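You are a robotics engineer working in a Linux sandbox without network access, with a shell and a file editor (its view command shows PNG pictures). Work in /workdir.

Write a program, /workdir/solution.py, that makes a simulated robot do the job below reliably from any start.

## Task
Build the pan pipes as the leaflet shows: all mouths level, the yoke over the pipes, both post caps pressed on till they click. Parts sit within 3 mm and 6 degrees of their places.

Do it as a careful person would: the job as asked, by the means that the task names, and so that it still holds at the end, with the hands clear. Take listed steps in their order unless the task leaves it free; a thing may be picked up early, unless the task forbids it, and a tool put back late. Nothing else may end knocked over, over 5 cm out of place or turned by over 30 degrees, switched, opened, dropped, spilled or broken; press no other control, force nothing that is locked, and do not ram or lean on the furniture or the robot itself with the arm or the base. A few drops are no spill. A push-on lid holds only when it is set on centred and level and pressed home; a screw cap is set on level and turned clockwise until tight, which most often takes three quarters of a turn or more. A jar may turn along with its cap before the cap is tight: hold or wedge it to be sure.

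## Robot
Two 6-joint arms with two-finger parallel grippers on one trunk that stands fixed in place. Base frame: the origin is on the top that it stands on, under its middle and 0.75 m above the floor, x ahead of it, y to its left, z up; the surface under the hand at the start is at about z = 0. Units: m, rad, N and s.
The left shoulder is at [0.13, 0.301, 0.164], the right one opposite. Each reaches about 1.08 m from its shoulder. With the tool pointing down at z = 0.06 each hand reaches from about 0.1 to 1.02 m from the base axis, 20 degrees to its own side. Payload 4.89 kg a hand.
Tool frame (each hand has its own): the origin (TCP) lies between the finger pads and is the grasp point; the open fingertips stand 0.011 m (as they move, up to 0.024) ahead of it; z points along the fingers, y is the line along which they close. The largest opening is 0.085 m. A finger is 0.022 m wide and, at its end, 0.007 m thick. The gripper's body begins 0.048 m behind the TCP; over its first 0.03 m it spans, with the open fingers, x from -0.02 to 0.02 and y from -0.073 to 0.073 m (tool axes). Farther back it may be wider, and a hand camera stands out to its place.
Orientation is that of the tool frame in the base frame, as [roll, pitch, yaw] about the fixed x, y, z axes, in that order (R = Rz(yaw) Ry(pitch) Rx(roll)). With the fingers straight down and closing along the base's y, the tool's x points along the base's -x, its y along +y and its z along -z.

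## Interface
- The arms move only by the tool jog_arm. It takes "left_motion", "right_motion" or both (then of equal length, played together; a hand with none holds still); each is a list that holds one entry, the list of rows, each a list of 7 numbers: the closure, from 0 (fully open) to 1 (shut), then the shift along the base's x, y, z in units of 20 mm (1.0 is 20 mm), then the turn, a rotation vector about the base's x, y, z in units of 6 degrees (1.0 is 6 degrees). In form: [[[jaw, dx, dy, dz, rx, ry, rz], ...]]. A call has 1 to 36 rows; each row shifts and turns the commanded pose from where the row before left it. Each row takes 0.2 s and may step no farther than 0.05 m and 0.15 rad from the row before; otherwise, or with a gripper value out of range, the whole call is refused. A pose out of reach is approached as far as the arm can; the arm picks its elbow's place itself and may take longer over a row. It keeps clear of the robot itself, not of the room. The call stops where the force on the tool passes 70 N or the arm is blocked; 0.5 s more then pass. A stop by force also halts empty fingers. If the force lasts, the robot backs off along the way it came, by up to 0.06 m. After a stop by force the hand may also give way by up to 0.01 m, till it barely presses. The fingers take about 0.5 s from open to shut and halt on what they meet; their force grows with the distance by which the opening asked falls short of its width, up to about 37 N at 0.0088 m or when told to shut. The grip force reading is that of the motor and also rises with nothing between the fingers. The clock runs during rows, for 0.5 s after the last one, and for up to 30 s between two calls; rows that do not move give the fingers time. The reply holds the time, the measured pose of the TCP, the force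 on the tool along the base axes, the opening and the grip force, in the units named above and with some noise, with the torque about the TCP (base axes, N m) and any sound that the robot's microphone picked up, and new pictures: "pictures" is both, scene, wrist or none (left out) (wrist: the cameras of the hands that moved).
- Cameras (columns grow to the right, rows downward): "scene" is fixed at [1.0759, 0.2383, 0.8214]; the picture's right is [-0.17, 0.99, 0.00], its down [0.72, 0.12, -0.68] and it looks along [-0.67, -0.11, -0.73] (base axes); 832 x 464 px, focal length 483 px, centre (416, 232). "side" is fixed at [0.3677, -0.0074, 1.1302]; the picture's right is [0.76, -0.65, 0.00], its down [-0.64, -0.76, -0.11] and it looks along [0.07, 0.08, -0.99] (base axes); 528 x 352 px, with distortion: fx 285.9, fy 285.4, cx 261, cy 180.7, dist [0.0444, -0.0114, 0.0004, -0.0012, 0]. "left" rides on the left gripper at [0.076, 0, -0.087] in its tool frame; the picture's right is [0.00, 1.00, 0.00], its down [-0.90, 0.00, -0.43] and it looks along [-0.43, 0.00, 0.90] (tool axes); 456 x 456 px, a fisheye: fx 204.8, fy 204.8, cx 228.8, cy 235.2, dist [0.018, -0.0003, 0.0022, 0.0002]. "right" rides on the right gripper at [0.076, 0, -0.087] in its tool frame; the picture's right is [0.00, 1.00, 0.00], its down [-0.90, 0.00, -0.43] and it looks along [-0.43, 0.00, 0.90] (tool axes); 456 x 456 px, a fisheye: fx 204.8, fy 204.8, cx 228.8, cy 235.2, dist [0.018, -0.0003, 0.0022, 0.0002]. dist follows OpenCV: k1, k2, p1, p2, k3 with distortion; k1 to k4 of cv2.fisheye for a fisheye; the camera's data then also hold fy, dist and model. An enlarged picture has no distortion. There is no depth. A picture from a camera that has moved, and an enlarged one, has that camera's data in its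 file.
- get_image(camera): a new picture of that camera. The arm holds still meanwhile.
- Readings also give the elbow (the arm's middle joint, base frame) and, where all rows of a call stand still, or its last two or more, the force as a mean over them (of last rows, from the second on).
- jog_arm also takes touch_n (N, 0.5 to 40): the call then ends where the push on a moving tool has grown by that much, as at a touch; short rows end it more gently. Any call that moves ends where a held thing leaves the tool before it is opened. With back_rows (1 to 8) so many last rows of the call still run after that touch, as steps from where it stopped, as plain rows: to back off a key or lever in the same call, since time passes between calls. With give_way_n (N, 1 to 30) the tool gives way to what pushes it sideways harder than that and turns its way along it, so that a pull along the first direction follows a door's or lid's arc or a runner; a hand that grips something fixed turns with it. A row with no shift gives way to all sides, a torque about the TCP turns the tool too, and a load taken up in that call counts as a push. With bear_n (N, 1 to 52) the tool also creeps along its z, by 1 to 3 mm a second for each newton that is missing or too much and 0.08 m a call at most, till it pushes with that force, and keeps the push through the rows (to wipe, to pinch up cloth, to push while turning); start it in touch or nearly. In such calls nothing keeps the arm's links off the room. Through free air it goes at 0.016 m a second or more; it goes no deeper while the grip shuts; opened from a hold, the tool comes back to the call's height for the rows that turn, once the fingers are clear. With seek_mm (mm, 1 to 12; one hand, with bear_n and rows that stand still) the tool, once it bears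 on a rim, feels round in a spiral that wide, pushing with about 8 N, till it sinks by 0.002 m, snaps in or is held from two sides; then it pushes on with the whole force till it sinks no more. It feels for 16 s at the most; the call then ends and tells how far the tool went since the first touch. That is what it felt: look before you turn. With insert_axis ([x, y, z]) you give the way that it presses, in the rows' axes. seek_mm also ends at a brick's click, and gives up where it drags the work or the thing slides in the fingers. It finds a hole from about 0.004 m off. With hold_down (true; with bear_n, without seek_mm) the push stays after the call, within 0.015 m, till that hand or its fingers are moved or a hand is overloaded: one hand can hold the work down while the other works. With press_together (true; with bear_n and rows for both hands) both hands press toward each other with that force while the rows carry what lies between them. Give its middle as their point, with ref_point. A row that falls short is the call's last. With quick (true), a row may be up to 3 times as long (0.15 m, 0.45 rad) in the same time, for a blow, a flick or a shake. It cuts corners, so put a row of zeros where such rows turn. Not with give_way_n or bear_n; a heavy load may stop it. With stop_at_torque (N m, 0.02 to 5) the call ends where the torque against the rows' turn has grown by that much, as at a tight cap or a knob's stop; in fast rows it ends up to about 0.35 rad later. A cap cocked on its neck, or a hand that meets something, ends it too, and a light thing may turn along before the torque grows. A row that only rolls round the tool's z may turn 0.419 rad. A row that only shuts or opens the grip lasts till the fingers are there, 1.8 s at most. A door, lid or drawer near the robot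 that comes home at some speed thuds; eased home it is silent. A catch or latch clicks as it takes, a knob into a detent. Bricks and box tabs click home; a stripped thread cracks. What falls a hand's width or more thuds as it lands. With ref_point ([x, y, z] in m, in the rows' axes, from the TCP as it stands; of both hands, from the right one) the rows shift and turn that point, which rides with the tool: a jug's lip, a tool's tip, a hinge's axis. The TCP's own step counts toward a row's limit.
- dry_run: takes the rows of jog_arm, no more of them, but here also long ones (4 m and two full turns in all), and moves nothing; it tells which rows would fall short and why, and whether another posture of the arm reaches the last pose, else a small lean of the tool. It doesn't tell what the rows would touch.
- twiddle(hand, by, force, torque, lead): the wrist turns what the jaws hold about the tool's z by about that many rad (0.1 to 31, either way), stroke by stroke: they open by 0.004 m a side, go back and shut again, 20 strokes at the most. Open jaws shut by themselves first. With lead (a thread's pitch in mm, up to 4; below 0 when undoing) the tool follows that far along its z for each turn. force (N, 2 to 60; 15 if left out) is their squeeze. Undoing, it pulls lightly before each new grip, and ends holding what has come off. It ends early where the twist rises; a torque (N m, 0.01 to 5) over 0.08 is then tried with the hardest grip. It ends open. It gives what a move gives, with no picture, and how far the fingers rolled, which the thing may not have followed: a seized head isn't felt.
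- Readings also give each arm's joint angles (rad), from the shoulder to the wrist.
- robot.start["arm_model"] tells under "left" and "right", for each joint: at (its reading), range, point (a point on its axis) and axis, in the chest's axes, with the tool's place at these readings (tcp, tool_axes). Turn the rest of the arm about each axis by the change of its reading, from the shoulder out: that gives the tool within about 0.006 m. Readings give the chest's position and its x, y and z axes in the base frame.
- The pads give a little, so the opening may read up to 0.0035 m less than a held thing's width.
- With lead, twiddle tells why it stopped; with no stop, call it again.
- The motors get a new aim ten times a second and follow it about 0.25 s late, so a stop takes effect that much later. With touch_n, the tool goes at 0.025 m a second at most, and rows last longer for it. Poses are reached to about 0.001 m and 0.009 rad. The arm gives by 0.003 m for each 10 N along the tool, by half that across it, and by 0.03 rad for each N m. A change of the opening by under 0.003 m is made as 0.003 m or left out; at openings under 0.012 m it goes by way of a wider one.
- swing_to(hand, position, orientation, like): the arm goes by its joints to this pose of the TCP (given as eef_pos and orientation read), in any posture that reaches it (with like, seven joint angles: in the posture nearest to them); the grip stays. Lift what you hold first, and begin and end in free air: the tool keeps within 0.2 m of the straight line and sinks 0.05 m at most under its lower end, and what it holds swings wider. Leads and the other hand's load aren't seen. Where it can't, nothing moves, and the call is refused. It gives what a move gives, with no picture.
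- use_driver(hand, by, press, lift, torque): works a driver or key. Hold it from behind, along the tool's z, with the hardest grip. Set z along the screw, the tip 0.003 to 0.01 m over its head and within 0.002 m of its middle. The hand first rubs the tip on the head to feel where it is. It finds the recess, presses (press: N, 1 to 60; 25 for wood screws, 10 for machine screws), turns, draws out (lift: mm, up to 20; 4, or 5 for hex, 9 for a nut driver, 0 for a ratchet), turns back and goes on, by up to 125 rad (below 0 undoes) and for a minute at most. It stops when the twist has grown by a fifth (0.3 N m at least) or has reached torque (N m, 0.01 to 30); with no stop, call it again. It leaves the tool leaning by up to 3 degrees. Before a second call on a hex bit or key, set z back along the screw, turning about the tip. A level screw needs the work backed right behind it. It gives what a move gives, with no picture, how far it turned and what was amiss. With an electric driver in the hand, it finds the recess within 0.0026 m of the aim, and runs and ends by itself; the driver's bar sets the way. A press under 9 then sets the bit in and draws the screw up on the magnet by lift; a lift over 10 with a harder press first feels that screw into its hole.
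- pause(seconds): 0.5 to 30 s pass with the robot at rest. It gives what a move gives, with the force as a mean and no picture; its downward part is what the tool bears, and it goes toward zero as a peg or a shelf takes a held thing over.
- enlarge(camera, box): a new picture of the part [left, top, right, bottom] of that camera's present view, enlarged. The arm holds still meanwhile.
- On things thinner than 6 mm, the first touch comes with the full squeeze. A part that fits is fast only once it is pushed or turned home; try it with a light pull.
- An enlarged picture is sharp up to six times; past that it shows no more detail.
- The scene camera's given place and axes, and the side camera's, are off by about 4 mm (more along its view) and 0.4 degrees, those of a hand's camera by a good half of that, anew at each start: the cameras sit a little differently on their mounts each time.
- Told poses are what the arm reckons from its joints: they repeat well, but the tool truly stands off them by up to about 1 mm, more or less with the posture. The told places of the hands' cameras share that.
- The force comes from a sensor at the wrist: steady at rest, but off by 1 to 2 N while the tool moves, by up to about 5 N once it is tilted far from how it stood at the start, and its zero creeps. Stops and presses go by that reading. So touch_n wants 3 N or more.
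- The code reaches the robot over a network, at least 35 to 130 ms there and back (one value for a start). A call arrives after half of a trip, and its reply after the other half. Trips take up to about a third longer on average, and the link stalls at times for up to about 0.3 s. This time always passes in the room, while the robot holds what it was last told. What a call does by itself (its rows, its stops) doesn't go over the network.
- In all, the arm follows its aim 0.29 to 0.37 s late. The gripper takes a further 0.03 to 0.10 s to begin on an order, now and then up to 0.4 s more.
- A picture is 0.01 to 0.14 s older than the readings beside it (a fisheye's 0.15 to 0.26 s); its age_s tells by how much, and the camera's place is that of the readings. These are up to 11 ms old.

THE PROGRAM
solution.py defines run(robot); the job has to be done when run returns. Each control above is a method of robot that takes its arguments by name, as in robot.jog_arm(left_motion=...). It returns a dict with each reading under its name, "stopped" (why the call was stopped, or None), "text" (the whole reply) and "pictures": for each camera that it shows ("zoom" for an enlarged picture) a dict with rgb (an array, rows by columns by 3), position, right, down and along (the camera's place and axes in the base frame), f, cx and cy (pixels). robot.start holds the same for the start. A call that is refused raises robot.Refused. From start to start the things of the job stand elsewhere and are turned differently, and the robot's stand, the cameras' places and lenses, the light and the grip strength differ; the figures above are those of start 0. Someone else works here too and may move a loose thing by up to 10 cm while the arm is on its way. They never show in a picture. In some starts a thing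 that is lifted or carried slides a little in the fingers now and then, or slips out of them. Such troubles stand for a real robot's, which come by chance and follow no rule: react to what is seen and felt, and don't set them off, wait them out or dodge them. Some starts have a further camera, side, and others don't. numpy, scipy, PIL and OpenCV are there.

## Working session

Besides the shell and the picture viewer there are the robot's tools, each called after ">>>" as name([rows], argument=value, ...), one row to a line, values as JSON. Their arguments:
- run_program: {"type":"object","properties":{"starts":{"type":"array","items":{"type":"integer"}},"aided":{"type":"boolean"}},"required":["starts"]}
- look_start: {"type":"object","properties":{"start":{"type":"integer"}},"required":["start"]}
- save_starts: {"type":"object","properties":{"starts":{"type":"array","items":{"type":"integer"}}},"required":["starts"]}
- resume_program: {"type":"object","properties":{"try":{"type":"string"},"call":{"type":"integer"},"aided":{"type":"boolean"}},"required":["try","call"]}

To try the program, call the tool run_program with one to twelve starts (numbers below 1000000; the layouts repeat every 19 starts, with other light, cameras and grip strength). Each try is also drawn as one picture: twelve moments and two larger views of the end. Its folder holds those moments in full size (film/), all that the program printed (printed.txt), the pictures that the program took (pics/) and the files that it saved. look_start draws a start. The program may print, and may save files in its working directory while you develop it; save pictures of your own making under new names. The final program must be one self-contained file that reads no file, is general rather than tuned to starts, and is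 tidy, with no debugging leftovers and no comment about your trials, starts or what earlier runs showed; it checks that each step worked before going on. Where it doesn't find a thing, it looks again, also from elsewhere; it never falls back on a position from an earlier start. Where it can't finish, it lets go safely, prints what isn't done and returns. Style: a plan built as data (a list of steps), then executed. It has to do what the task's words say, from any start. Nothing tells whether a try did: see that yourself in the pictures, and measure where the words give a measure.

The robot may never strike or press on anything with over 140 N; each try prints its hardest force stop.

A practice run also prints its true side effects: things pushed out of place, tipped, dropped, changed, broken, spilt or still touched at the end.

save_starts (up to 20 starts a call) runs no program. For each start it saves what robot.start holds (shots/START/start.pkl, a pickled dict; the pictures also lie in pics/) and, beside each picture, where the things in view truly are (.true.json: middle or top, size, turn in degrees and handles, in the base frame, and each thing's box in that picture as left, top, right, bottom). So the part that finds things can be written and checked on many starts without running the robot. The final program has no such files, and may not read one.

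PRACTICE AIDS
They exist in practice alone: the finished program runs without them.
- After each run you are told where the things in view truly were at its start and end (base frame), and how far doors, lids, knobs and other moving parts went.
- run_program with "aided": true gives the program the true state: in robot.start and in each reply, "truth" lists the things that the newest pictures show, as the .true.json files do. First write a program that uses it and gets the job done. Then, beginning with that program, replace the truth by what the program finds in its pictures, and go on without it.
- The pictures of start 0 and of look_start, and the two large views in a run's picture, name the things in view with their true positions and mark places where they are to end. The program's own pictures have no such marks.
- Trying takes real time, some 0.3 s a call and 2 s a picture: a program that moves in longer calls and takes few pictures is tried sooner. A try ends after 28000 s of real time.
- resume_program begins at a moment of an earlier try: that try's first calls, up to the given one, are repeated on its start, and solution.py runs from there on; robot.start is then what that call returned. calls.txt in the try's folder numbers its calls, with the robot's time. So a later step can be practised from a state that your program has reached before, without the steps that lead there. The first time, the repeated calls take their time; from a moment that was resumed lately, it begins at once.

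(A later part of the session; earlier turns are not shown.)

```bash
cd /workdir; cat > /tmp/a.py <<'E'
import pickle,json,glob
for s in range(19):
    d=pickle.load(open(f'shots/{s}/start.pkl','rb'))
    th={}
    for f in glob.glob(f'shots/{s}/pics/*.true.json'):
        for t in json.load(open(f))['things']:
            th[(t['name'],tuple(t['centre']))]=t
    print('==',s,list(d['pictures']),'L',d['left_eef_pos'],'R',d['right_eef_pos'],'chest',d['chest position'], 'scene',d['pictures']['scene']['position'],d['pictures']['scene']['rgb'].shape,d['pictures']['left']['rgb'].shape)
    for k,t in th.items():
        if 'pipe' in k[0] or 'cap' in k[0]: print('   ',k[0],t['centre'],t.get('size'),t.get('yaw'),t.get('foot_top_z'))
    print('    others:',[k[0] for k in th if not('pipe' in k[0] or 'cap' in k[0])])
E
python3 /tmp/a.py
```

```text
== 0 ['scene', 'right', 'left', 'side'] L [0.4722, 0.5077, 0.3165] R [0.561, -0.0018, 0.3093] chest [0.0001, 0.0001, 0.164] scene [1.0759 0.2383 0.8214] (464, 832, 3) (456, 456, 3)
    do pipe [0.405, 0.27, 0.096] [0.016, 0.016, 0.174] -90.0 [0.009, 0.183]
    re pipe [0.305, -0.15, 0.087] [0.016, 0.016, 0.156] -90.0 [0.009, 0.165]
    mi pipe [0.305, 0.34, 0.079] [0.016, 0.016, 0.14] -90.0 [0.009, 0.149]
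    fa pipe [0.405, -0.22, 0.075] [0.016, 0.016, 0.133] -90.0 [0.009, 0.142]
    sol pipe [0.305, 0.27, 0.069] [0.016, 0.016, 0.119] -90.0 [0.009, 0.128]
    la pipe [0.305, -0.29, 0.063] [0.016, 0.016, 0.107] -90.0 [0.009, 0.116]
    si pipe [0.305, 0.41, 0.057] [0.016, 0.016, 0.097] -90.0 [0.009, 0.106]
    high do pipe [0.405, -0.15, 0.055] [0.016, 0.016, 0.092] -90.0 [0.009, 0.101]
    high re pipe [0.405, 0.34, 0.051] [0.016, 0.016, 0.083] -90.0 [0.009, 0.092]
    pipe yoke [0.215, 0.06, 0.025] [0.236, 0.032, 0.008] -90.0 [0.021, 0.029]
    post cap [0.371, 0.419, 0.017] [0.016, 0.016, 0.015] 10.0 [0.009, 0.024]
    post cap [0.173, 0.074, 0.017] [0.016, 0.016, 0.015] 159.0 [0.009, 0.024]
    others: ['electric pencil sharpener start key', 'battery charger', 'battery charger plug', 'electric pencil sharpener']
== 1 ['scene', 'right', 'left', 'side'] L [0.3947, 0.5052, 0.3833] R [0.385, 0.0507, 0.2923] chest [0.0002, -0.0001, 0.1639] scene [-0.1339 -0.2665  1.2462] (464, 832, 3) (456, 456, 3)
    do pipe [0.405, 0.52, 0.096] [0.016, 0.016, 0.174] -90.0 [0.009, 0.183]
    re pipe [0.305, 0.1, 0.087] [0.016, 0.016, 0.156] -90.0 [0.009, 0.165]
    mi pipe [0.305, 0.59, 0.079] [0.016, 0.016, 0.14] -90.0 [0.009, 0.149]
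    fa pipe [0.405, 0.03, 0.075] [0.016, 0.016, 0.133] -90.0 [0.009, 0.142]
    sol pipe [0.305, 0.52, 0.069] [0.016, 0.016, 0.119] -90.0 [0.009, 0.128]
    la pipe [0.305, -0.04, 0.063] [0.016, 0.016, 0.107] -90.0 [0.009, 0.116]
    si pipe [0.305, 0.66, 0.057] [0.016, 0.016, 0.097] -90.0 [0.009, 0.106]
    high do pipe [0.405, 0.1, 0.055] [0.016, 0.016, 0.092] -90.0 [0.009, 0.101]
    high re pipe [0.405, 0.59, 0.051] [0.016, 0.016, 0.083] -90.0 [0.009, 0.092]
    pipe yoke [0.215, 0.31, 0.025] [0.236, 0.032, 0.008] -90.0 [0.021, 0.029]
    post cap [0.283, 0.379, 0.017] [0.016, 0.016, 0.015] -155.0 [0.009, 0.024]
    post cap [0.44, 0.188, 0.017] [0.016, 0.016, 0.015] -69.0 [0.009, 0.024]
    others: ['electric pencil sharpener start key', 'label printer battery cover', 'label printer letter q key', 'label printer letter a key']
== 2 ['scene', 'right', 'left', 'side'] L [0.3507, 0.894, 0.2999] R [0.3859, 0.0447, 0.3817] chest [0.0002, 0.0002, 0.1639] scene [ 0.0311 -0.4243  1.169 ] (464, 832, 3) (456, 456, 3)
    do pipe [0.405, 0.47, 0.096] [0.016, 0.016, 0.174] -90.0 [0.009, 0.183]
    re pipe [0.305, 0.05, 0.087] [0.016, 0.016, 0.156] -90.0 [0.009, 0.165]
    mi pipe [0.305, 0.54, 0.079] [0.016, 0.016, 0.14] -90.0 [0.009, 0.149]
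    fa pipe [0.405, -0.02, 0.075] [0.016, 0.016, 0.133] -90.0 [0.009, 0.142]
    sol pipe [0.305, 0.47, 0.069] [0.016, 0.016, 0.119] -90.0 [0.009, 0.128]
    la pipe [0.305, -0.09, 0.063] [0.016, 0.016, 0.107] -90.0 [0.009, 0.116]
    si pipe [0.305, 0.61, 0.057] [0.016, 0.016, 0.097] -90.0 [0.009, 0.106]
    high do pipe [0.405, 0.05, 0.055] [0.016, 0.016, 0.092] -90.0 [0.009, 0.101]
    high re pipe [0.405, 0.54, 0.051] [0.016, 0.016, 0.083] -90.0 [0.009, 0.092]
    pipe yoke [0.215, 0.26, 0.025] [0.236, 0.032, 0.008] -90.0 [0.021, 0.029]
    post cap [0.436, 0.494, 0.017] [0.016, 0.016, 0.015] -14.0 [0.009, 0.024]
    post cap [0.359, -0.053, 0.017] [0.016, 0.016, 0.015] -99.0 [0.009, 0.024]
    others: ['bar lamp arm', 'bar lamp', 'bar lamp switch', 'headphones']
== 3 ['scene', 'right', 'left', 'side'] L [0.4388, 0.5206, 0.3468] R [0.3865, 0.04, 0.3226] chest [-0.0, 0.0001, 0.164] scene [ 0.1465 -0.6337  0.6955] (464, 832, 3) (456, 456, 3)
    do pipe [0.405, 0.32, 0.096] [0.016, 0.016, 0.174] -90.0 [0.009, 0.183]
    re pipe [0.305, -0.1, 0.087] [0.016, 0.016, 0.156] -90.0 [0.009, 0.165]
    mi pipe [0.305, 0.39, 0.079] [0.016, 0.016, 0.14] -90.0 [0.009, 0.149]
    fa pipe [0.405, -0.17, 0.075] [0.016, 0.016, 0.133] -90.0 [0.009, 0.142]
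    sol pipe [0.305, 0.32, 0.069] [0.016, 0.016, 0.119] -90.0 [0.009, 0.128]
    la pipe [0.305, -0.24, 0.063] [0.016, 0.016, 0.107] -90.0 [0.009, 0.116]
    si pipe [0.305, 0.46, 0.057] [0.016, 0.016, 0.097] -90.0 [0.009, 0.106]
    high do pipe [0.405, -0.1, 0.055] [0.016, 0.016, 0.092] -90.0 [0.009, 0.101]
    high re pipe [0.405, 0.39, 0.051] [0.016, 0.016, 0.083] -90.0 [0.009, 0.092]
    pipe yoke [0.215, 0.11, 0.025] [0.236, 0.032, 0.008] -90.0 [0.021, 0.029]
    post cap [0.429, 0.471, 0.017] [0.016, 0.016, 0.015] 3.0 [0.009, 0.024]
    post cap [0.473, -0.117, 0.017] [0.016, 0.016, 0.015] -149.0 [0.009, 0.024]
    pan pipe frame [0.36, 0.11, 0.09] [0.25, 0.08, 0.163] -90.0 [0.009, 0.172]
    pan pipe work board [0.325, 0.11, 0.016] [0.8, 0.34, 0.031] -90.0 [0.0, 0.031]
    others: ['electric pencil sharpener start key', 'battery charger']
== 4 ['scene', 'right', 'left', 'side'] L [0.4967, 0.6226, 0.3802] R [0.4732, 0.0378, 0.3077] chest [-0.0001, -0.0002, 0.1642] scene [1.0908 0.4059 0.7849] (464, 832, 3) (456, 456, 3)
    do pipe [0.405, 0.32, 0.096] [0.016, 0.016, 0.174] -90.0 [0.009, 0.183]
    re pipe [0.305, -0.1, 0.087] [0.016, 0.016, 0.156] -90.0 [0.009, 0.165]
    mi pipe [0.305, 0.39, 0.079] [0.016, 0.016, 0.14] -90.0 [0.009, 0.149]
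    fa pipe [0.405, -0.17, 0.075] [0.016, 0.016, 0.133] -90.0 [0.009, 0.142]
    sol pipe [0.305, 0.32, 0.069] [0.016, 0.016, 0.119] -90.0 [0.009, 0.128]
    la pipe [0.305, -0.24, 0.063] [0.016, 0.016, 0.107] -90.0 [0.009, 0.116]
    si pipe [0.305, 0.46, 0.057] [0.016, 0.016, 0.097] -90.0 [0.009, 0.106]
    high do pipe [0.405, -0.1, 0.055] [0.016, 0.016, 0.092] -90.0 [0.009, 0.101]
    high re pipe [0.405, 0.39, 0.051] [0.016, 0.016, 0.083] -90.0 [0.009, 0.092]
    pipe yoke [0.215, 0.11, 0.025] [0.236, 0.032, 0.008] -90.0 [0.021, 0.029]
    post cap [0.16, 0.347, 0.017] [0.016, 0.016, 0.015] 33.0 [0.009, 0.024]
    post cap [0.198, -0.145, 0.017] [0.016, 0.016, 0.015] 97.0 [0.009, 0.024]
    pan pipe frame [0.36, 0.11, 0.09] [0.25, 0.08, 0.163] -90.0 [0.009, 0.172]
    others: ['bar lamp arm', 'electric pencil sharpener start key', 'battery charger']
== 5 ['scene', 'right', 'left', 'side'] L [0.5109, 0.6027, 0.2884] R [0.471, 0.0622, 0.2873] chest [-0.0, -0.0001, 0.164] scene [ 0.0164 -0.2042  0.961 ] (464, 832, 3) (456, 456, 3)
    do pipe [0.405, 0.37, 0.096] [0.016, 0.016, 0.174] -90.0 [0.009, 0.183]
    re pipe [0.305, -0.05, 0.087] [0.016, 0.016, 0.156] -90.0 [0.009, 0.165]
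    mi pipe [0.305, 0.44, 0.079] [0.016, 0.016, 0.14] -90.0 [0.009, 0.149]
    fa pipe [0.405, -0.12, 0.075] [0.016, 0.016, 0.133] -90.0 [0.009, 0.142]
    sol pipe [0.305, 0.37, 0.069] [0.016, 0.016, 0.119] -90.0 [0.009, 0.128]
    la pipe [0.305, -0.19, 0.063] [0.016, 0.016, 0.107] -90.0 [0.009, 0.116]
    si pipe [0.305, 0.51, 0.057] [0.016, 0.016, 0.097] -90.0 [0.009, 0.106]
    high do pipe [0.405, -0.05, 0.055] [0.016, 0.016, 0.092] -90.0 [0.009, 0.101]
    high re pipe [0.405, 0.44, 0.051] [0.016, 0.016, 0.083] -90.0 [0.009, 0.092]
    pipe yoke [0.215, 0.16, 0.025] [0.236, 0.032, 0.008] -90.0 [0.021, 0.029]
    post cap [0.172, 0.272, 0.017] [0.016, 0.016, 0.015] 147.0 [0.009, 0.024]
    post cap [0.236, -0.1, 0.017] [0.016, 0.016, 0.015] -54.0 [0.009, 0.024]
    pan pipe frame [0.36, 0.16, 0.09] [0.25, 0.08, 0.163] -90.0 [0.009, 0.172]
    others: ['battery charger', 'bar lamp cord', 'bar lamp plug']
== 6 ['scene', 'right', 'left', 'side'] L [0.3071, 0.78, 0.3088] R [0.3846, 0.0541, 0.2865] chest [0.0001, 0.0, 0.1639] scene [0.9565 0.479  0.981 ] (464, 832, 3) (456, 456, 3)
    do pipe [0.405, 0.37, 0.096] [0.016, 0.016, 0.174] -90.0 [0.009, 0.183]
    re pipe [0.305, -0.05, 0.087] [0.016, 0.016, 0.156] -90.0 [0.009, 0.165]
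    mi pipe [0.305, 0.44, 0.079] [0.016, 0.016, 0.14] -90.0 [0.009, 0.149]
    fa pipe [0.405, -0.12, 0.075] [0.016, 0.016, 0.133] -90.0 [0.009, 0.142]
    sol pipe [0.305, 0.37, 0.069] [0.016, 0.016, 0.119] -90.0 [0.009, 0.128]
    la pipe [0.305, -0.19, 0.063] [0.016, 0.016, 0.107] -90.0 [0.009, 0.116]
    si pipe [0.305, 0.51, 0.057] [0.016, 0.016, 0.097] -90.0 [0.009, 0.106]
    high do pipe [0.405, -0.05, 0.055] [0.016, 0.016, 0.092] -90.0 [0.009, 0.101]
    high re pipe [0.405, 0.44, 0.051] [0.016, 0.016, 0.083] -90.0 [0.009, 0.092]
    pipe yoke [0.215, 0.16, 0.025] [0.236, 0.032, 0.008] -90.0 [0.021, 0.029]
    post cap [0.197, 0.329, 0.017] [0.016, 0.016, 0.015] 7.0 [0.009, 0.024]
    post cap [0.157, 0.232, 0.017] [0.016, 0.016, 0.015] 149.0 [0.009, 0.024]
    pan pipe frame [0.36, 0.16, 0.09] [0.25, 0.08, 0.163] -90.0 [0.009, 0.172]
    pan pipe work board [0.325, 0.16, 0.016] [0.8, 0.34, 0.031] -90.0 [0.0, 0.031]
    others: ['bar lamp arm', 'bar lamp']
== 7 ['scene', 'right', 'left', 'side'] L [0.3807, 0.5442, 0.3832] R [0.3885, 0.0056, 0.3548] chest [-0.0001, 0.0001, 0.164] scene [1.1971 0.0831 0.7297] (464, 832, 3) (456, 456, 3)
    do pipe [0.405, 0.52, 0.096] [0.016, 0.016, 0.174] -90.0 [0.009, 0.183]
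    re pipe [0.305, 0.1, 0.087] [0.016, 0.016, 0.156] -90.0 [0.009, 0.165]
    mi pipe [0.305, 0.59, 0.079] [0.016, 0.016, 0.14] -90.0 [0.009, 0.149]
    fa pipe [0.405, 0.03, 0.075] [0.016, 0.016, 0.133] -90.0 [0.009, 0.142]
    sol pipe [0.305, 0.52, 0.069] [0.016, 0.016, 0.119] -90.0 [0.009, 0.128]
    la pipe [0.305, -0.04, 0.063] [0.016, 0.016, 0.107] -90.0 [0.009, 0.116]
    si pipe [0.305, 0.66, 0.057] [0.016, 0.016, 0.097] -90.0 [0.009, 0.106]
    high do pipe [0.405, 0.1, 0.055] [0.016, 0.016, 0.092] -90.0 [0.009, 0.101]
    high re pipe [0.405, 0.59, 0.051] [0.016, 0.016, 0.083] -90.0 [0.009, 0.092]
    pipe yoke [0.215, 0.31, 0.025] [0.236, 0.032, 0.008] -90.0 [0.021, 0.029]
    post cap [0.397, 0.688, 0.017] [0.016, 0.016, 0.015] -120.0 [0.009, 0.024]
    post cap [0.289, 0.205, 0.017] [0.016, 0.016, 0.015] 69.0 [0.009, 0.024]
    others: ['electric pencil sharpener start key', 'label printer battery cover', 'label printer letter q key', 'label printer letter w key']
== 8 ['scene', 'right', 'left', 'side'] L [0.2915, 0.7675, 0.3051] R [0.4658, 0.0927, 0.3367] chest [0.0001, 0.0, 0.164] scene [ 1.0974 -0.1719  0.6755] (464, 832, 3) (456, 456, 3)
    do pipe [0.405, 0.37, 0.096] [0.016, 0.016, 0.174] -90.0 [0.009, 0.183]
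    re pipe [0.305, -0.05, 0.087] [0.016, 0.016, 0.156] -90.0 [0.009, 0.165]
    mi pipe [0.305, 0.44, 0.079] [0.016, 0.016, 0.14] -90.0 [0.009, 0.149]
    fa pipe [0.405, -0.12, 0.075] [0.016, 0.016, 0.133] -90.0 [0.009, 0.142]
    sol pipe [0.305, 0.37, 0.069] [0.016, 0.016, 0.119] -90.0 [0.009, 0.128]
    la pipe [0.305, -0.19, 0.063] [0.016, 0.016, 0.107] -90.0 [0.009, 0.116]
    si pipe [0.305, 0.51, 0.057] [0.016, 0.016, 0.097] -90.0 [0.009, 0.106]
    high do pipe [0.405, -0.05, 0.055] [0.016, 0.016, 0.092] -90.0 [0.009, 0.101]
    high re pipe [0.405, 0.44, 0.051] [0.016, 0.016, 0.083] -90.0 [0.009, 0.092]
    pipe yoke [0.215, 0.16, 0.025] [0.236, 0.032, 0.008] -90.0 [0.021, 0.029]
    post cap [0.47, 0.278, 0.017] [0.016, 0.016, 0.015] 109.0 [0.009, 0.024]
    post cap [0.262, -0.005, 0.017] [0.016, 0.016, 0.015] -126.0 [0.009, 0.024]
    pan pipe frame [0.36, 0.16, 0.09] [0.25, 0.08, 0.163] -90.0 [0.009, 0.172]
    others: ['bar lamp arm', 'bar lamp', 'headphones']
== 9 ['scene', 'right', 'left', 'side'] L [0.2065, 0.9258, 0.3705] R [0.3859, 0.0405, 0.3672] chest [0.0001, -0.0001, 0.164] scene [0.342  1.2975 0.7108] (464, 832, 3) (456, 456, 3)
    do pipe [0.405, 0.52, 0.096] [0.016, 0.016, 0.174] -90.0 [0.009, 0.183]
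    re pipe [0.305, 0.1, 0.087] [0.016, 0.016, 0.156] -90.0 [0.009, 0.165]
    mi pipe [0.305, 0.59, 0.079] [0.016, 0.016, 0.14] -90.0 [0.009, 0.149]
    fa pipe [0.405, 0.03, 0.075] [0.016, 0.016, 0.133] -90.0 [0.009, 0.142]
    sol pipe [0.305, 0.52, 0.069] [0.016, 0.016, 0.119] -90.0 [0.009, 0.128]
    la pipe [0.305, -0.04, 0.063] [0.016, 0.016, 0.107] -90.0 [0.009, 0.116]
    si pipe [0.305, 0.66, 0.057] [0.016, 0.016, 0.097] -90.0 [0.009, 0.106]
    high do pipe [0.405, 0.1, 0.055] [0.016, 0.016, 0.092] -90.0 [0.009, 0.101]
    high re pipe [0.405, 0.59, 0.051] [0.016, 0.016, 0.083] -90.0 [0.009, 0.092]
    pipe yoke [0.215, 0.31, 0.025] [0.236, 0.032, 0.008] -90.0 [0.021, 0.029]
    post cap [0.471, 0.341, 0.017] [0.016, 0.016, 0.015] 36.0 [0.009, 0.024]
    post cap [0.491, 0.246, 0.017] [0.016, 0.016, 0.015] -164.0 [0.009, 0.024]
    others: ['bar lamp arm', 'headphones', 'label printer battery cover', 'label printer letter q key']
== 10 ['scene', 'right', 'left', 'side'] L [0.3141, 0.7864, 0.3745] R [0.4668, 0.0851, 0.2852] chest [0.0001, -0.0002, 0.1641] scene [1.1529 0.3823 0.8304] (464, 832, 3) (456, 456, 3)
    do pipe [0.405, 0.37, 0.096] [0.016, 0.016, 0.174] -90.0 [0.009, 0.183]
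    re pipe [0.305, -0.05, 0.087] [0.016, 0.016, 0.156] -90.0 [0.009, 0.165]
    mi pipe [0.305, 0.44, 0.079] [0.016, 0.016, 0.14] -90.0 [0.009, 0.149]
    fa pipe [0.405, -0.12, 0.075] [0.016, 0.016, 0.133] -90.0 [0.009, 0.142]
    sol pipe [0.305, 0.37, 0.069] [0.016, 0.016, 0.119] -90.0 [0.009, 0.128]
    la pipe [0.305, -0.19, 0.063] [0.016, 0.016, 0.107] -90.0 [0.009, 0.116]
    si pipe [0.305, 0.51, 0.057] [0.016, 0.016, 0.097] -90.0 [0.009, 0.106]
    high do pipe [0.405, -0.05, 0.055] [0.016, 0.016, 0.092] -90.0 [0.009, 0.101]
    high re pipe [0.405, 0.44, 0.051] [0.016, 0.016, 0.083] -90.0 [0.009, 0.092]
    pipe yoke [0.215, 0.16, 0.025] [0.236, 0.032, 0.008] -90.0 [0.021, 0.029]
    post cap [0.146, 0.188, 0.008] [0.016, 0.016, 0.015] 139.0 [0.0, 0.015]
    post cap [0.287, 0.201, 0.017] [0.016, 0.016, 0.015] -126.0 [0.009, 0.024]
    pan pipe frame [0.36, 0.16, 0.09] [0.25, 0.08, 0.163] -90.0 [0.009, 0.172]
    others: ['bar lamp arm', 'battery charger', 'electric pencil sharpener start key']
== 11 ['scene', 'right', 'left', 'side'] L [0.4695, 0.5259, 0.3085] R [0.5593, 0.039, 0.3023] chest [-0.0001, 0.0, 0.1639] scene [0.3425 0.9519 0.6409] (464, 832, 3) (456, 456, 3)
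    do pipe [0.405, 0.32, 0.096] [0.016, 0.016, 0.174] -90.0 [0.009, 0.183]
    re pipe [0.305, -0.1, 0.087] [0.016, 0.016, 0.156] -90.0 [0.009, 0.165]
    mi pipe [0.305, 0.39, 0.079] [0.016, 0.016, 0.14] -90.0 [0.009, 0.149]
    fa pipe [0.405, -0.17, 0.075] [0.016, 0.016, 0.133] -90.0 [0.009, 0.142]
    sol pipe [0.305, 0.32, 0.069] [0.016, 0.016, 0.119] -90.0 [0.009, 0.128]
    la pipe [0.305, -0.24, 0.063] [0.016, 0.016, 0.107] -90.0 [0.009, 0.116]
    si pipe [0.305, 0.46, 0.057] [0.016, 0.016, 0.097] -90.0 [0.009, 0.106]
    high do pipe [0.405, -0.1, 0.055] [0.016, 0.016, 0.092] -90.0 [0.009, 0.101]
    high re pipe [0.405, 0.39, 0.051] [0.016, 0.016, 0.083] -90.0 [0.009, 0.092]
    pipe yoke [0.215, 0.11, 0.025] [0.236, 0.032, 0.008] -90.0 [0.021, 0.029]
    post cap [0.439, 0.34, 0.017] [0.016, 0.016, 0.015] -115.0 [0.009, 0.024]
    post cap [0.168, 0.099, 0.017] [0.016, 0.016, 0.015] 178.0 [0.009, 0.024]
    others: ['battery charger', 'electric pencil sharpener start key', 'battery charger plug', 'electric pencil sharpener']
== 12 ['scene', 'right', 'left', 'side'] L [0.3735, 0.5011, 0.3815] R [0.3881, 0.018, 0.3599] chest [0.0001, 0.0001, 0.1641] scene [ 1.1068 -0.1079  0.6765] (464, 832, 3) (456, 456, 3)
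    do pipe [0.405, 0.52, 0.096] [0.016, 0.016, 0.174] -90.0 [0.009, 0.183]
    re pipe [0.305, 0.1, 0.087] [0.016, 0.016, 0.156] -90.0 [0.009, 0.165]
    mi pipe [0.305, 0.59, 0.079] [0.016, 0.016, 0.14] -90.0 [0.009, 0.149]
    fa pipe [0.405, 0.03, 0.075] [0.016, 0.016, 0.133] -90.0 [0.009, 0.142]
    sol pipe [0.305, 0.52, 0.069] [0.016, 0.016, 0.119] -90.0 [0.009, 0.128]
    la pipe [0.305, -0.04, 0.063] [0.016, 0.016, 0.107] -90.0 [0.009, 0.116]
    si pipe [0.305, 0.66, 0.057] [0.016, 0.016, 0.097] -90.0 [0.009, 0.106]
    high do pipe [0.405, 0.1, 0.055] [0.016, 0.016, 0.092] -90.0 [0.009, 0.101]
    high re pipe [0.405, 0.59, 0.051] [0.016, 0.016, 0.083] -90.0 [0.009, 0.092]
    pipe yoke [0.215, 0.31, 0.025] [0.236, 0.032, 0.008] -90.0 [0.021, 0.029]
    post cap [0.147, 0.316, 0.008] [0.016, 0.016, 0.015] -9.0 [0.0, 0.015]
    post cap [0.379, 0.149, 0.017] [0.016, 0.016, 0.015] -76.0 [0.009, 0.024]
    others: ['electric pencil sharpener start key', 'label printer battery cover', 'label printer letter q key', 'electric pencil sharpener']
== 13 ['scene', 'right', 'left', 'side'] L [0.3119, 0.7841, 0.378] R [0.3886, 0.0043, 0.3729] chest [0.0001, 0.0001, 0.1642] scene [1.126  0.3426 0.8481] (464, 832, 3) (456, 456, 3)
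    do pipe [0.405, 0.37, 0.096] [0.016, 0.016, 0.174] -90.0 [0.009, 0.183]
    re pipe [0.305, -0.05, 0.087] [0.016, 0.016, 0.156] -90.0 [0.009, 0.165]
    mi pipe [0.305, 0.44, 0.079] [0.016, 0.016, 0.14] -90.0 [0.009, 0.149]
    fa pipe [0.405, -0.12, 0.075] [0.016, 0.016, 0.133] -90.0 [0.009, 0.142]
    sol pipe [0.305, 0.37, 0.069] [0.016, 0.016, 0.119] -90.0 [0.009, 0.128]
    la pipe [0.305, -0.19, 0.063] [0.016, 0.016, 0.107] -90.0 [0.009, 0.116]
    si pipe [0.305, 0.51, 0.057] [0.016, 0.016, 0.097] -90.0 [0.009, 0.106]
    high do pipe [0.405, -0.05, 0.055] [0.016, 0.016, 0.092] -90.0 [0.009, 0.101]
    high re pipe [0.405, 0.44, 0.051] [0.016, 0.016, 0.083] -90.0 [0.009, 0.092]
    pipe yoke [0.215, 0.16, 0.025] [0.236, 0.032, 0.008] -90.0 [0.021, 0.029]
    post cap [0.184, 0.433, 0.017] [0.016, 0.016, 0.015] -4.0 [0.009, 0.024]
    post cap [0.429, 0.19, 0.017] [0.016, 0.016, 0.015] -79.0 [0.009, 0.024]
    pan pipe frame [0.36, 0.16, 0.09] [0.25, 0.08, 0.163] -90.0 [0.009, 0.172]
    others: ['bar lamp arm', 'bar lamp', 'bar lamp switch']
== 14 ['scene', 'right', 'left', 'side'] L [0.3015, 0.7748, 0.3376] R [0.5613, 0.0016, 0.3084] chest [0.0001, 0.0001, 0.164] scene [1.1864 0.4253 0.8263] (464, 832, 3) (456, 456, 3)
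    do pipe [0.405, 0.37, 0.096] [0.016, 0.016, 0.174] -90.0 [0.009, 0.183]
    re pipe [0.305, -0.05, 0.087] [0.016, 0.016, 0.156] -90.0 [0.009, 0.165]
    mi pipe [0.305, 0.44, 0.079] [0.016, 0.016, 0.14] -90.0 [0.009, 0.149]
    fa pipe [0.405, -0.12, 0.075] [0.016, 0.016, 0.133] -90.0 [0.009, 0.142]
    sol pipe [0.305, 0.37, 0.069] [0.016, 0.016, 0.119] -90.0 [0.009, 0.128]
    la pipe [0.305, -0.19, 0.063] [0.016, 0.016, 0.107] -90.0 [0.009, 0.116]
    si pipe [0.305, 0.51, 0.057] [0.016, 0.016, 0.097] -90.0 [0.009, 0.106]
    high do pipe [0.405, -0.05, 0.055] [0.016, 0.016, 0.092] -90.0 [0.009, 0.101]
    high re pipe [0.405, 0.44, 0.051] [0.016, 0.016, 0.083] -90.0 [0.009, 0.092]
    pipe yoke [0.215, 0.16, 0.025] [0.236, 0.032, 0.008] -90.0 [0.021, 0.029]
    post cap [0.331, 0.556, 0.017] [0.016, 0.016, 0.015] 78.0 [0.009, 0.024]
    post cap [0.22, -0.221, 0.017] [0.016, 0.016, 0.015] -52.0 [0.009, 0.024]
    others: ['bar lamp arm', 'battery charger plug', 'battery charger', 'bar lamp']
== 15 ['scene', 'right', 'left', 'side'] L [0.2077, 0.9159, 0.319] R [0.3861, 0.0457, 0.3298] chest [0.0001, -0.0001, 0.164] scene [1.1323 0.5688 0.8619] (464, 832, 3) (456, 456, 3)
    do pipe [0.405, 0.52, 0.096] [0.016, 0.016, 0.174] -90.0 [0.009, 0.183]
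    re pipe [0.305, 0.1, 0.087] [0.016, 0.016, 0.156] -90.0 [0.009, 0.165]
    mi pipe [0.305, 0.59, 0.079] [0.016, 0.016, 0.14] -90.0 [0.009, 0.149]
    fa pipe [0.405, 0.03, 0.075] [0.016, 0.016, 0.133] -90.0 [0.009, 0.142]
    sol pipe [0.305, 0.52, 0.069] [0.016, 0.016, 0.119] -90.0 [0.009, 0.128]
    la pipe [0.305, -0.04, 0.063] [0.016, 0.016, 0.107] -90.0 [0.009, 0.116]
    si pipe [0.305, 0.66, 0.057] [0.016, 0.016, 0.097] -90.0 [0.009, 0.106]
    high do pipe [0.405, 0.1, 0.055] [0.016, 0.016, 0.092] -90.0 [0.009, 0.101]
    high re pipe [0.405, 0.59, 0.051] [0.016, 0.016, 0.083] -90.0 [0.009, 0.092]
    pipe yoke [0.215, 0.31, 0.025] [0.236, 0.032, 0.008] -90.0 [0.021, 0.029]
    post cap [0.46, 0.366, 0.017] [0.016, 0.016, 0.015] 125.0 [0.009, 0.024]
    post cap [0.425, -0.027, 0.017] [0.016, 0.016, 0.015] -144.0 [0.009, 0.024]
    others: ['headphones', 'bar lamp arm', 'label printer battery cover', 'label printer letter q key']
== 16 ['scene', 'right', 'left', 'side'] L [0.4253, 0.4782, 0.3565] R [0.3847, 0.054, 0.3241] chest [0.0, 0.0001, 0.1639] scene [1.1486 0.2462 0.8075] (464, 832, 3) (456, 456, 3)
    do pipe [0.405, 0.37, 0.096] [0.016, 0.016, 0.174] -90.0 [0.009, 0.183]
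    re pipe [0.305, -0.05, 0.087] [0.016, 0.016, 0.156] -90.0 [0.009, 0.165]
    mi pipe [0.305, 0.44, 0.079] [0.016, 0.016, 0.14] -90.0 [0.009, 0.149]
    fa pipe [0.405, -0.12, 0.075] [0.016, 0.016, 0.133] -90.0 [0.009, 0.142]
    sol pipe [0.305, 0.37, 0.069] [0.016, 0.016, 0.119] -90.0 [0.009, 0.128]
    la pipe [0.305, -0.19, 0.063] [0.016, 0.016, 0.107] -90.0 [0.009, 0.116]
    si pipe [0.305, 0.51, 0.057] [0.016, 0.016, 0.097] -90.0 [0.009, 0.106]
    high do pipe [0.405, -0.05, 0.055] [0.016, 0.016, 0.092] -90.0 [0.009, 0.101]
    high re pipe [0.405, 0.44, 0.051] [0.016, 0.016, 0.083] -90.0 [0.009, 0.092]
    pipe yoke [0.215, 0.16, 0.025] [0.236, 0.032, 0.008] -90.0 [0.021, 0.029]
    post cap [0.435, 0.164, 0.017] [0.016, 0.016, 0.015] 51.0 [0.009, 0.024]
    post cap [0.249, -0.012, 0.017] [0.016, 0.016, 0.015] 6.0 [0.009, 0.024]
    pan pipe frame [0.36, 0.16, 0.09] [0.25, 0.08, 0.163] -90.0 [0.009, 0.172]
    pan pipe work board [0.325, 0.16, 0.016] [0.8, 0.34, 0.031] -90.0 [0.0, 0.031]
    others: ['electric pencil sharpener start key', 'battery charger']
== 17 ['scene', 'right', 'left', 'side'] L [0.2078, 0.9177, 0.3604] R [0.381, 0.0747, 0.3433] chest [0.0001, 0.0001, 0.1641] scene [ 0.1876 -0.1726  0.984 ] (464, 832, 3) (456, 456, 3)
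    do pipe [0.405, 0.52, 0.096] [0.016, 0.016, 0.174] -90.0 [0.009, 0.183]
    re pipe [0.305, 0.1, 0.087] [0.016, 0.016, 0.156] -90.0 [0.009, 0.165]
    mi pipe [0.305, 0.59, 0.079] [0.016, 0.016, 0.14] -90.0 [0.009, 0.149]
    fa pipe [0.405, 0.03, 0.075] [0.016, 0.016, 0.133] -90.0 [0.009, 0.142]
    sol pipe [0.305, 0.52, 0.069] [0.016, 0.016, 0.119] -90.0 [0.009, 0.128]
    la pipe [0.305, -0.04, 0.063] [0.016, 0.016, 0.107] -90.0 [0.009, 0.116]
    si pipe [0.305, 0.66, 0.057] [0.016, 0.016, 0.097] -90.0 [0.009, 0.106]
    high do pipe [0.405, 0.1, 0.055] [0.016, 0.016, 0.092] -90.0 [0.009, 0.101]
    high re pipe [0.405, 0.59, 0.051] [0.016, 0.016, 0.083] -90.0 [0.009, 0.092]
    pipe yoke [0.215, 0.31, 0.025] [0.236, 0.032, 0.008] -90.0 [0.021, 0.029]
    post cap [0.321, 0.488, 0.017] [0.016, 0.016, 0.015] 165.0 [0.009, 0.024]
    post cap [0.48, -0.034, 0.017] [0.016, 0.016, 0.015] -133.0 [0.009, 0.024]
    pan pipe frame [0.36, 0.31, 0.09] [0.25, 0.08, 0.163] -90.0 [0.009, 0.172]
    others: ['bar lamp arm', 'headphones', 'label printer battery cover']
== 18 ['scene', 'right', 'left', 'side'] L [0.486, 0.5937, 0.3149] R [0.5609, -0.0032, 0.3159] chest [0.0002, 0.0, 0.1641] scene [ 0.3367 -0.6884  0.6771] (464, 832, 3) (456, 456, 3)
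    do pipe [0.405, 0.32, 0.096] [0.016, 0.016, 0.174] -90.0 [0.009, 0.183]
    re pipe [0.305, -0.1, 0.087] [0.016, 0.016, 0.156] -90.0 [0.009, 0.165]
    mi pipe [0.305, 0.39, 0.079] [0.016, 0.016, 0.14] -90.0 [0.009, 0.149]
    fa pipe [0.405, -0.17, 0.075] [0.016, 0.016, 0.133] -90.0 [0.009, 0.142]
    sol pipe [0.305, 0.32, 0.069] [0.016, 0.016, 0.119] -90.0 [0.009, 0.128]
    la pipe [0.305, -0.24, 0.063] [0.016, 0.016, 0.107] -90.0 [0.009, 0.116]
    si pipe [0.305, 0.46, 0.057] [0.016, 0.016, 0.097] -90.0 [0.009, 0.106]
    high do pipe [0.405, -0.1, 0.055] [0.016, 0.016, 0.092] -90.0 [0.009, 0.101]
    high re pipe [0.405, 0.39, 0.051] [0.016, 0.016, 0.083] -90.0 [0.009, 0.092]
    pipe yoke [0.215, 0.11, 0.025] [0.236, 0.032, 0.008] -90.0 [0.021, 0.029]
    post cap [0.182, 0.415, 0.017] [0.016, 0.016, 0.015] 78.0 [0.009, 0.024]
    post cap [0.238, -0.032, 0.017] [0.016, 0.016, 0.015] -41.0 [0.009, 0.024]
    others: ['battery charger plug', 'bar lamp arm', 'battery charger', 'bar lamp']
```

```bash
cd /workdir; mkdir -p v; python3 -c "
import cv2,numpy as np
im=cv2.imread('shots/0/pics/000_scene.png')
cv2.imwrite('v/a.png',cv2.resize(im[140:340,190:600],None,fx=4,fy=4,interpolation=cv2.INTER_CUBIC))
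im=cv2.imread('shots/0/pics/000_side.png')
cv2.imwrite('v/b.png',cv2.resize(im[0:170,300:528],None,fx=5,fy=5,interpolation=cv2.INTER_CUBIC))
"
```

```text
(no output)
```

View /workdir/v/a.png

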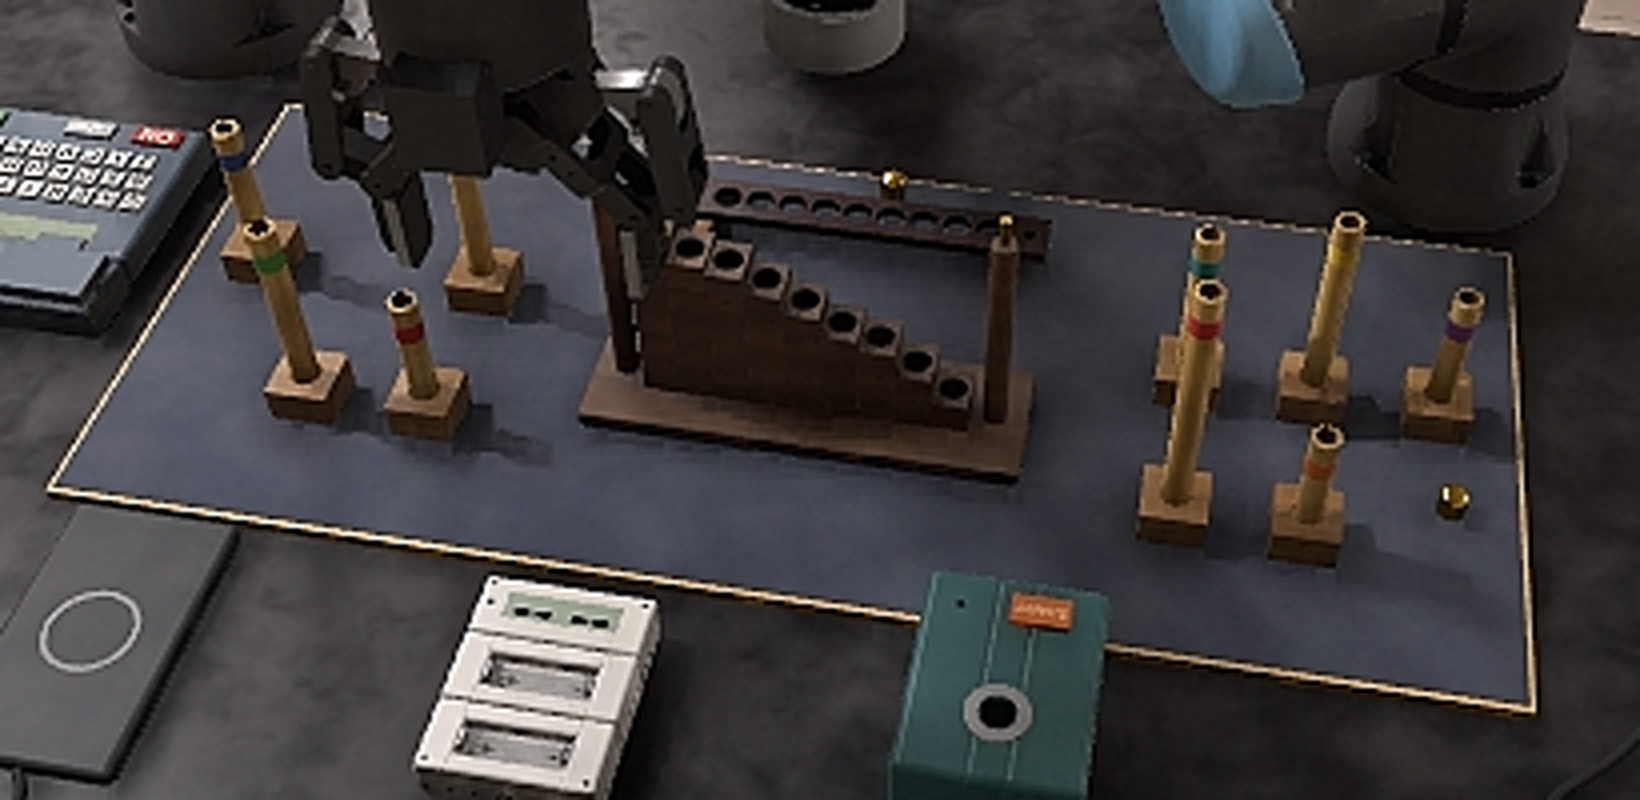

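View /workdir/v/b.png

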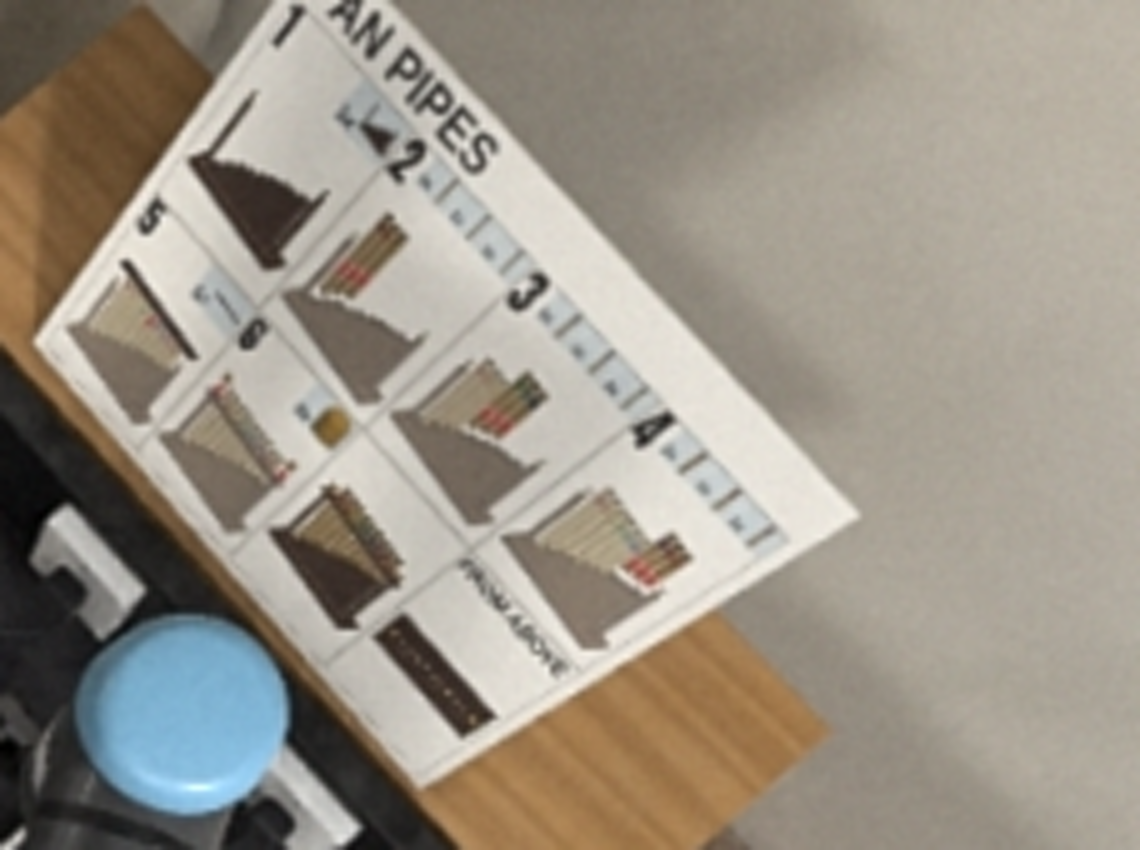

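```bash
cd /workdir; python3 -c "
import cv2,numpy as np
ims=[cv2.imread(f'shots/{s}/pics/000_scene.png') for s in range(1,19)]
for k in range(3):
    rows=[np.hstack(ims[k*6+2*r:k*6+2*r+2]) for r in range(3)]
    cv2.imwrite(f'v/m{k}.png',np.vstack(rows))
"
```

```text
(no output)
```

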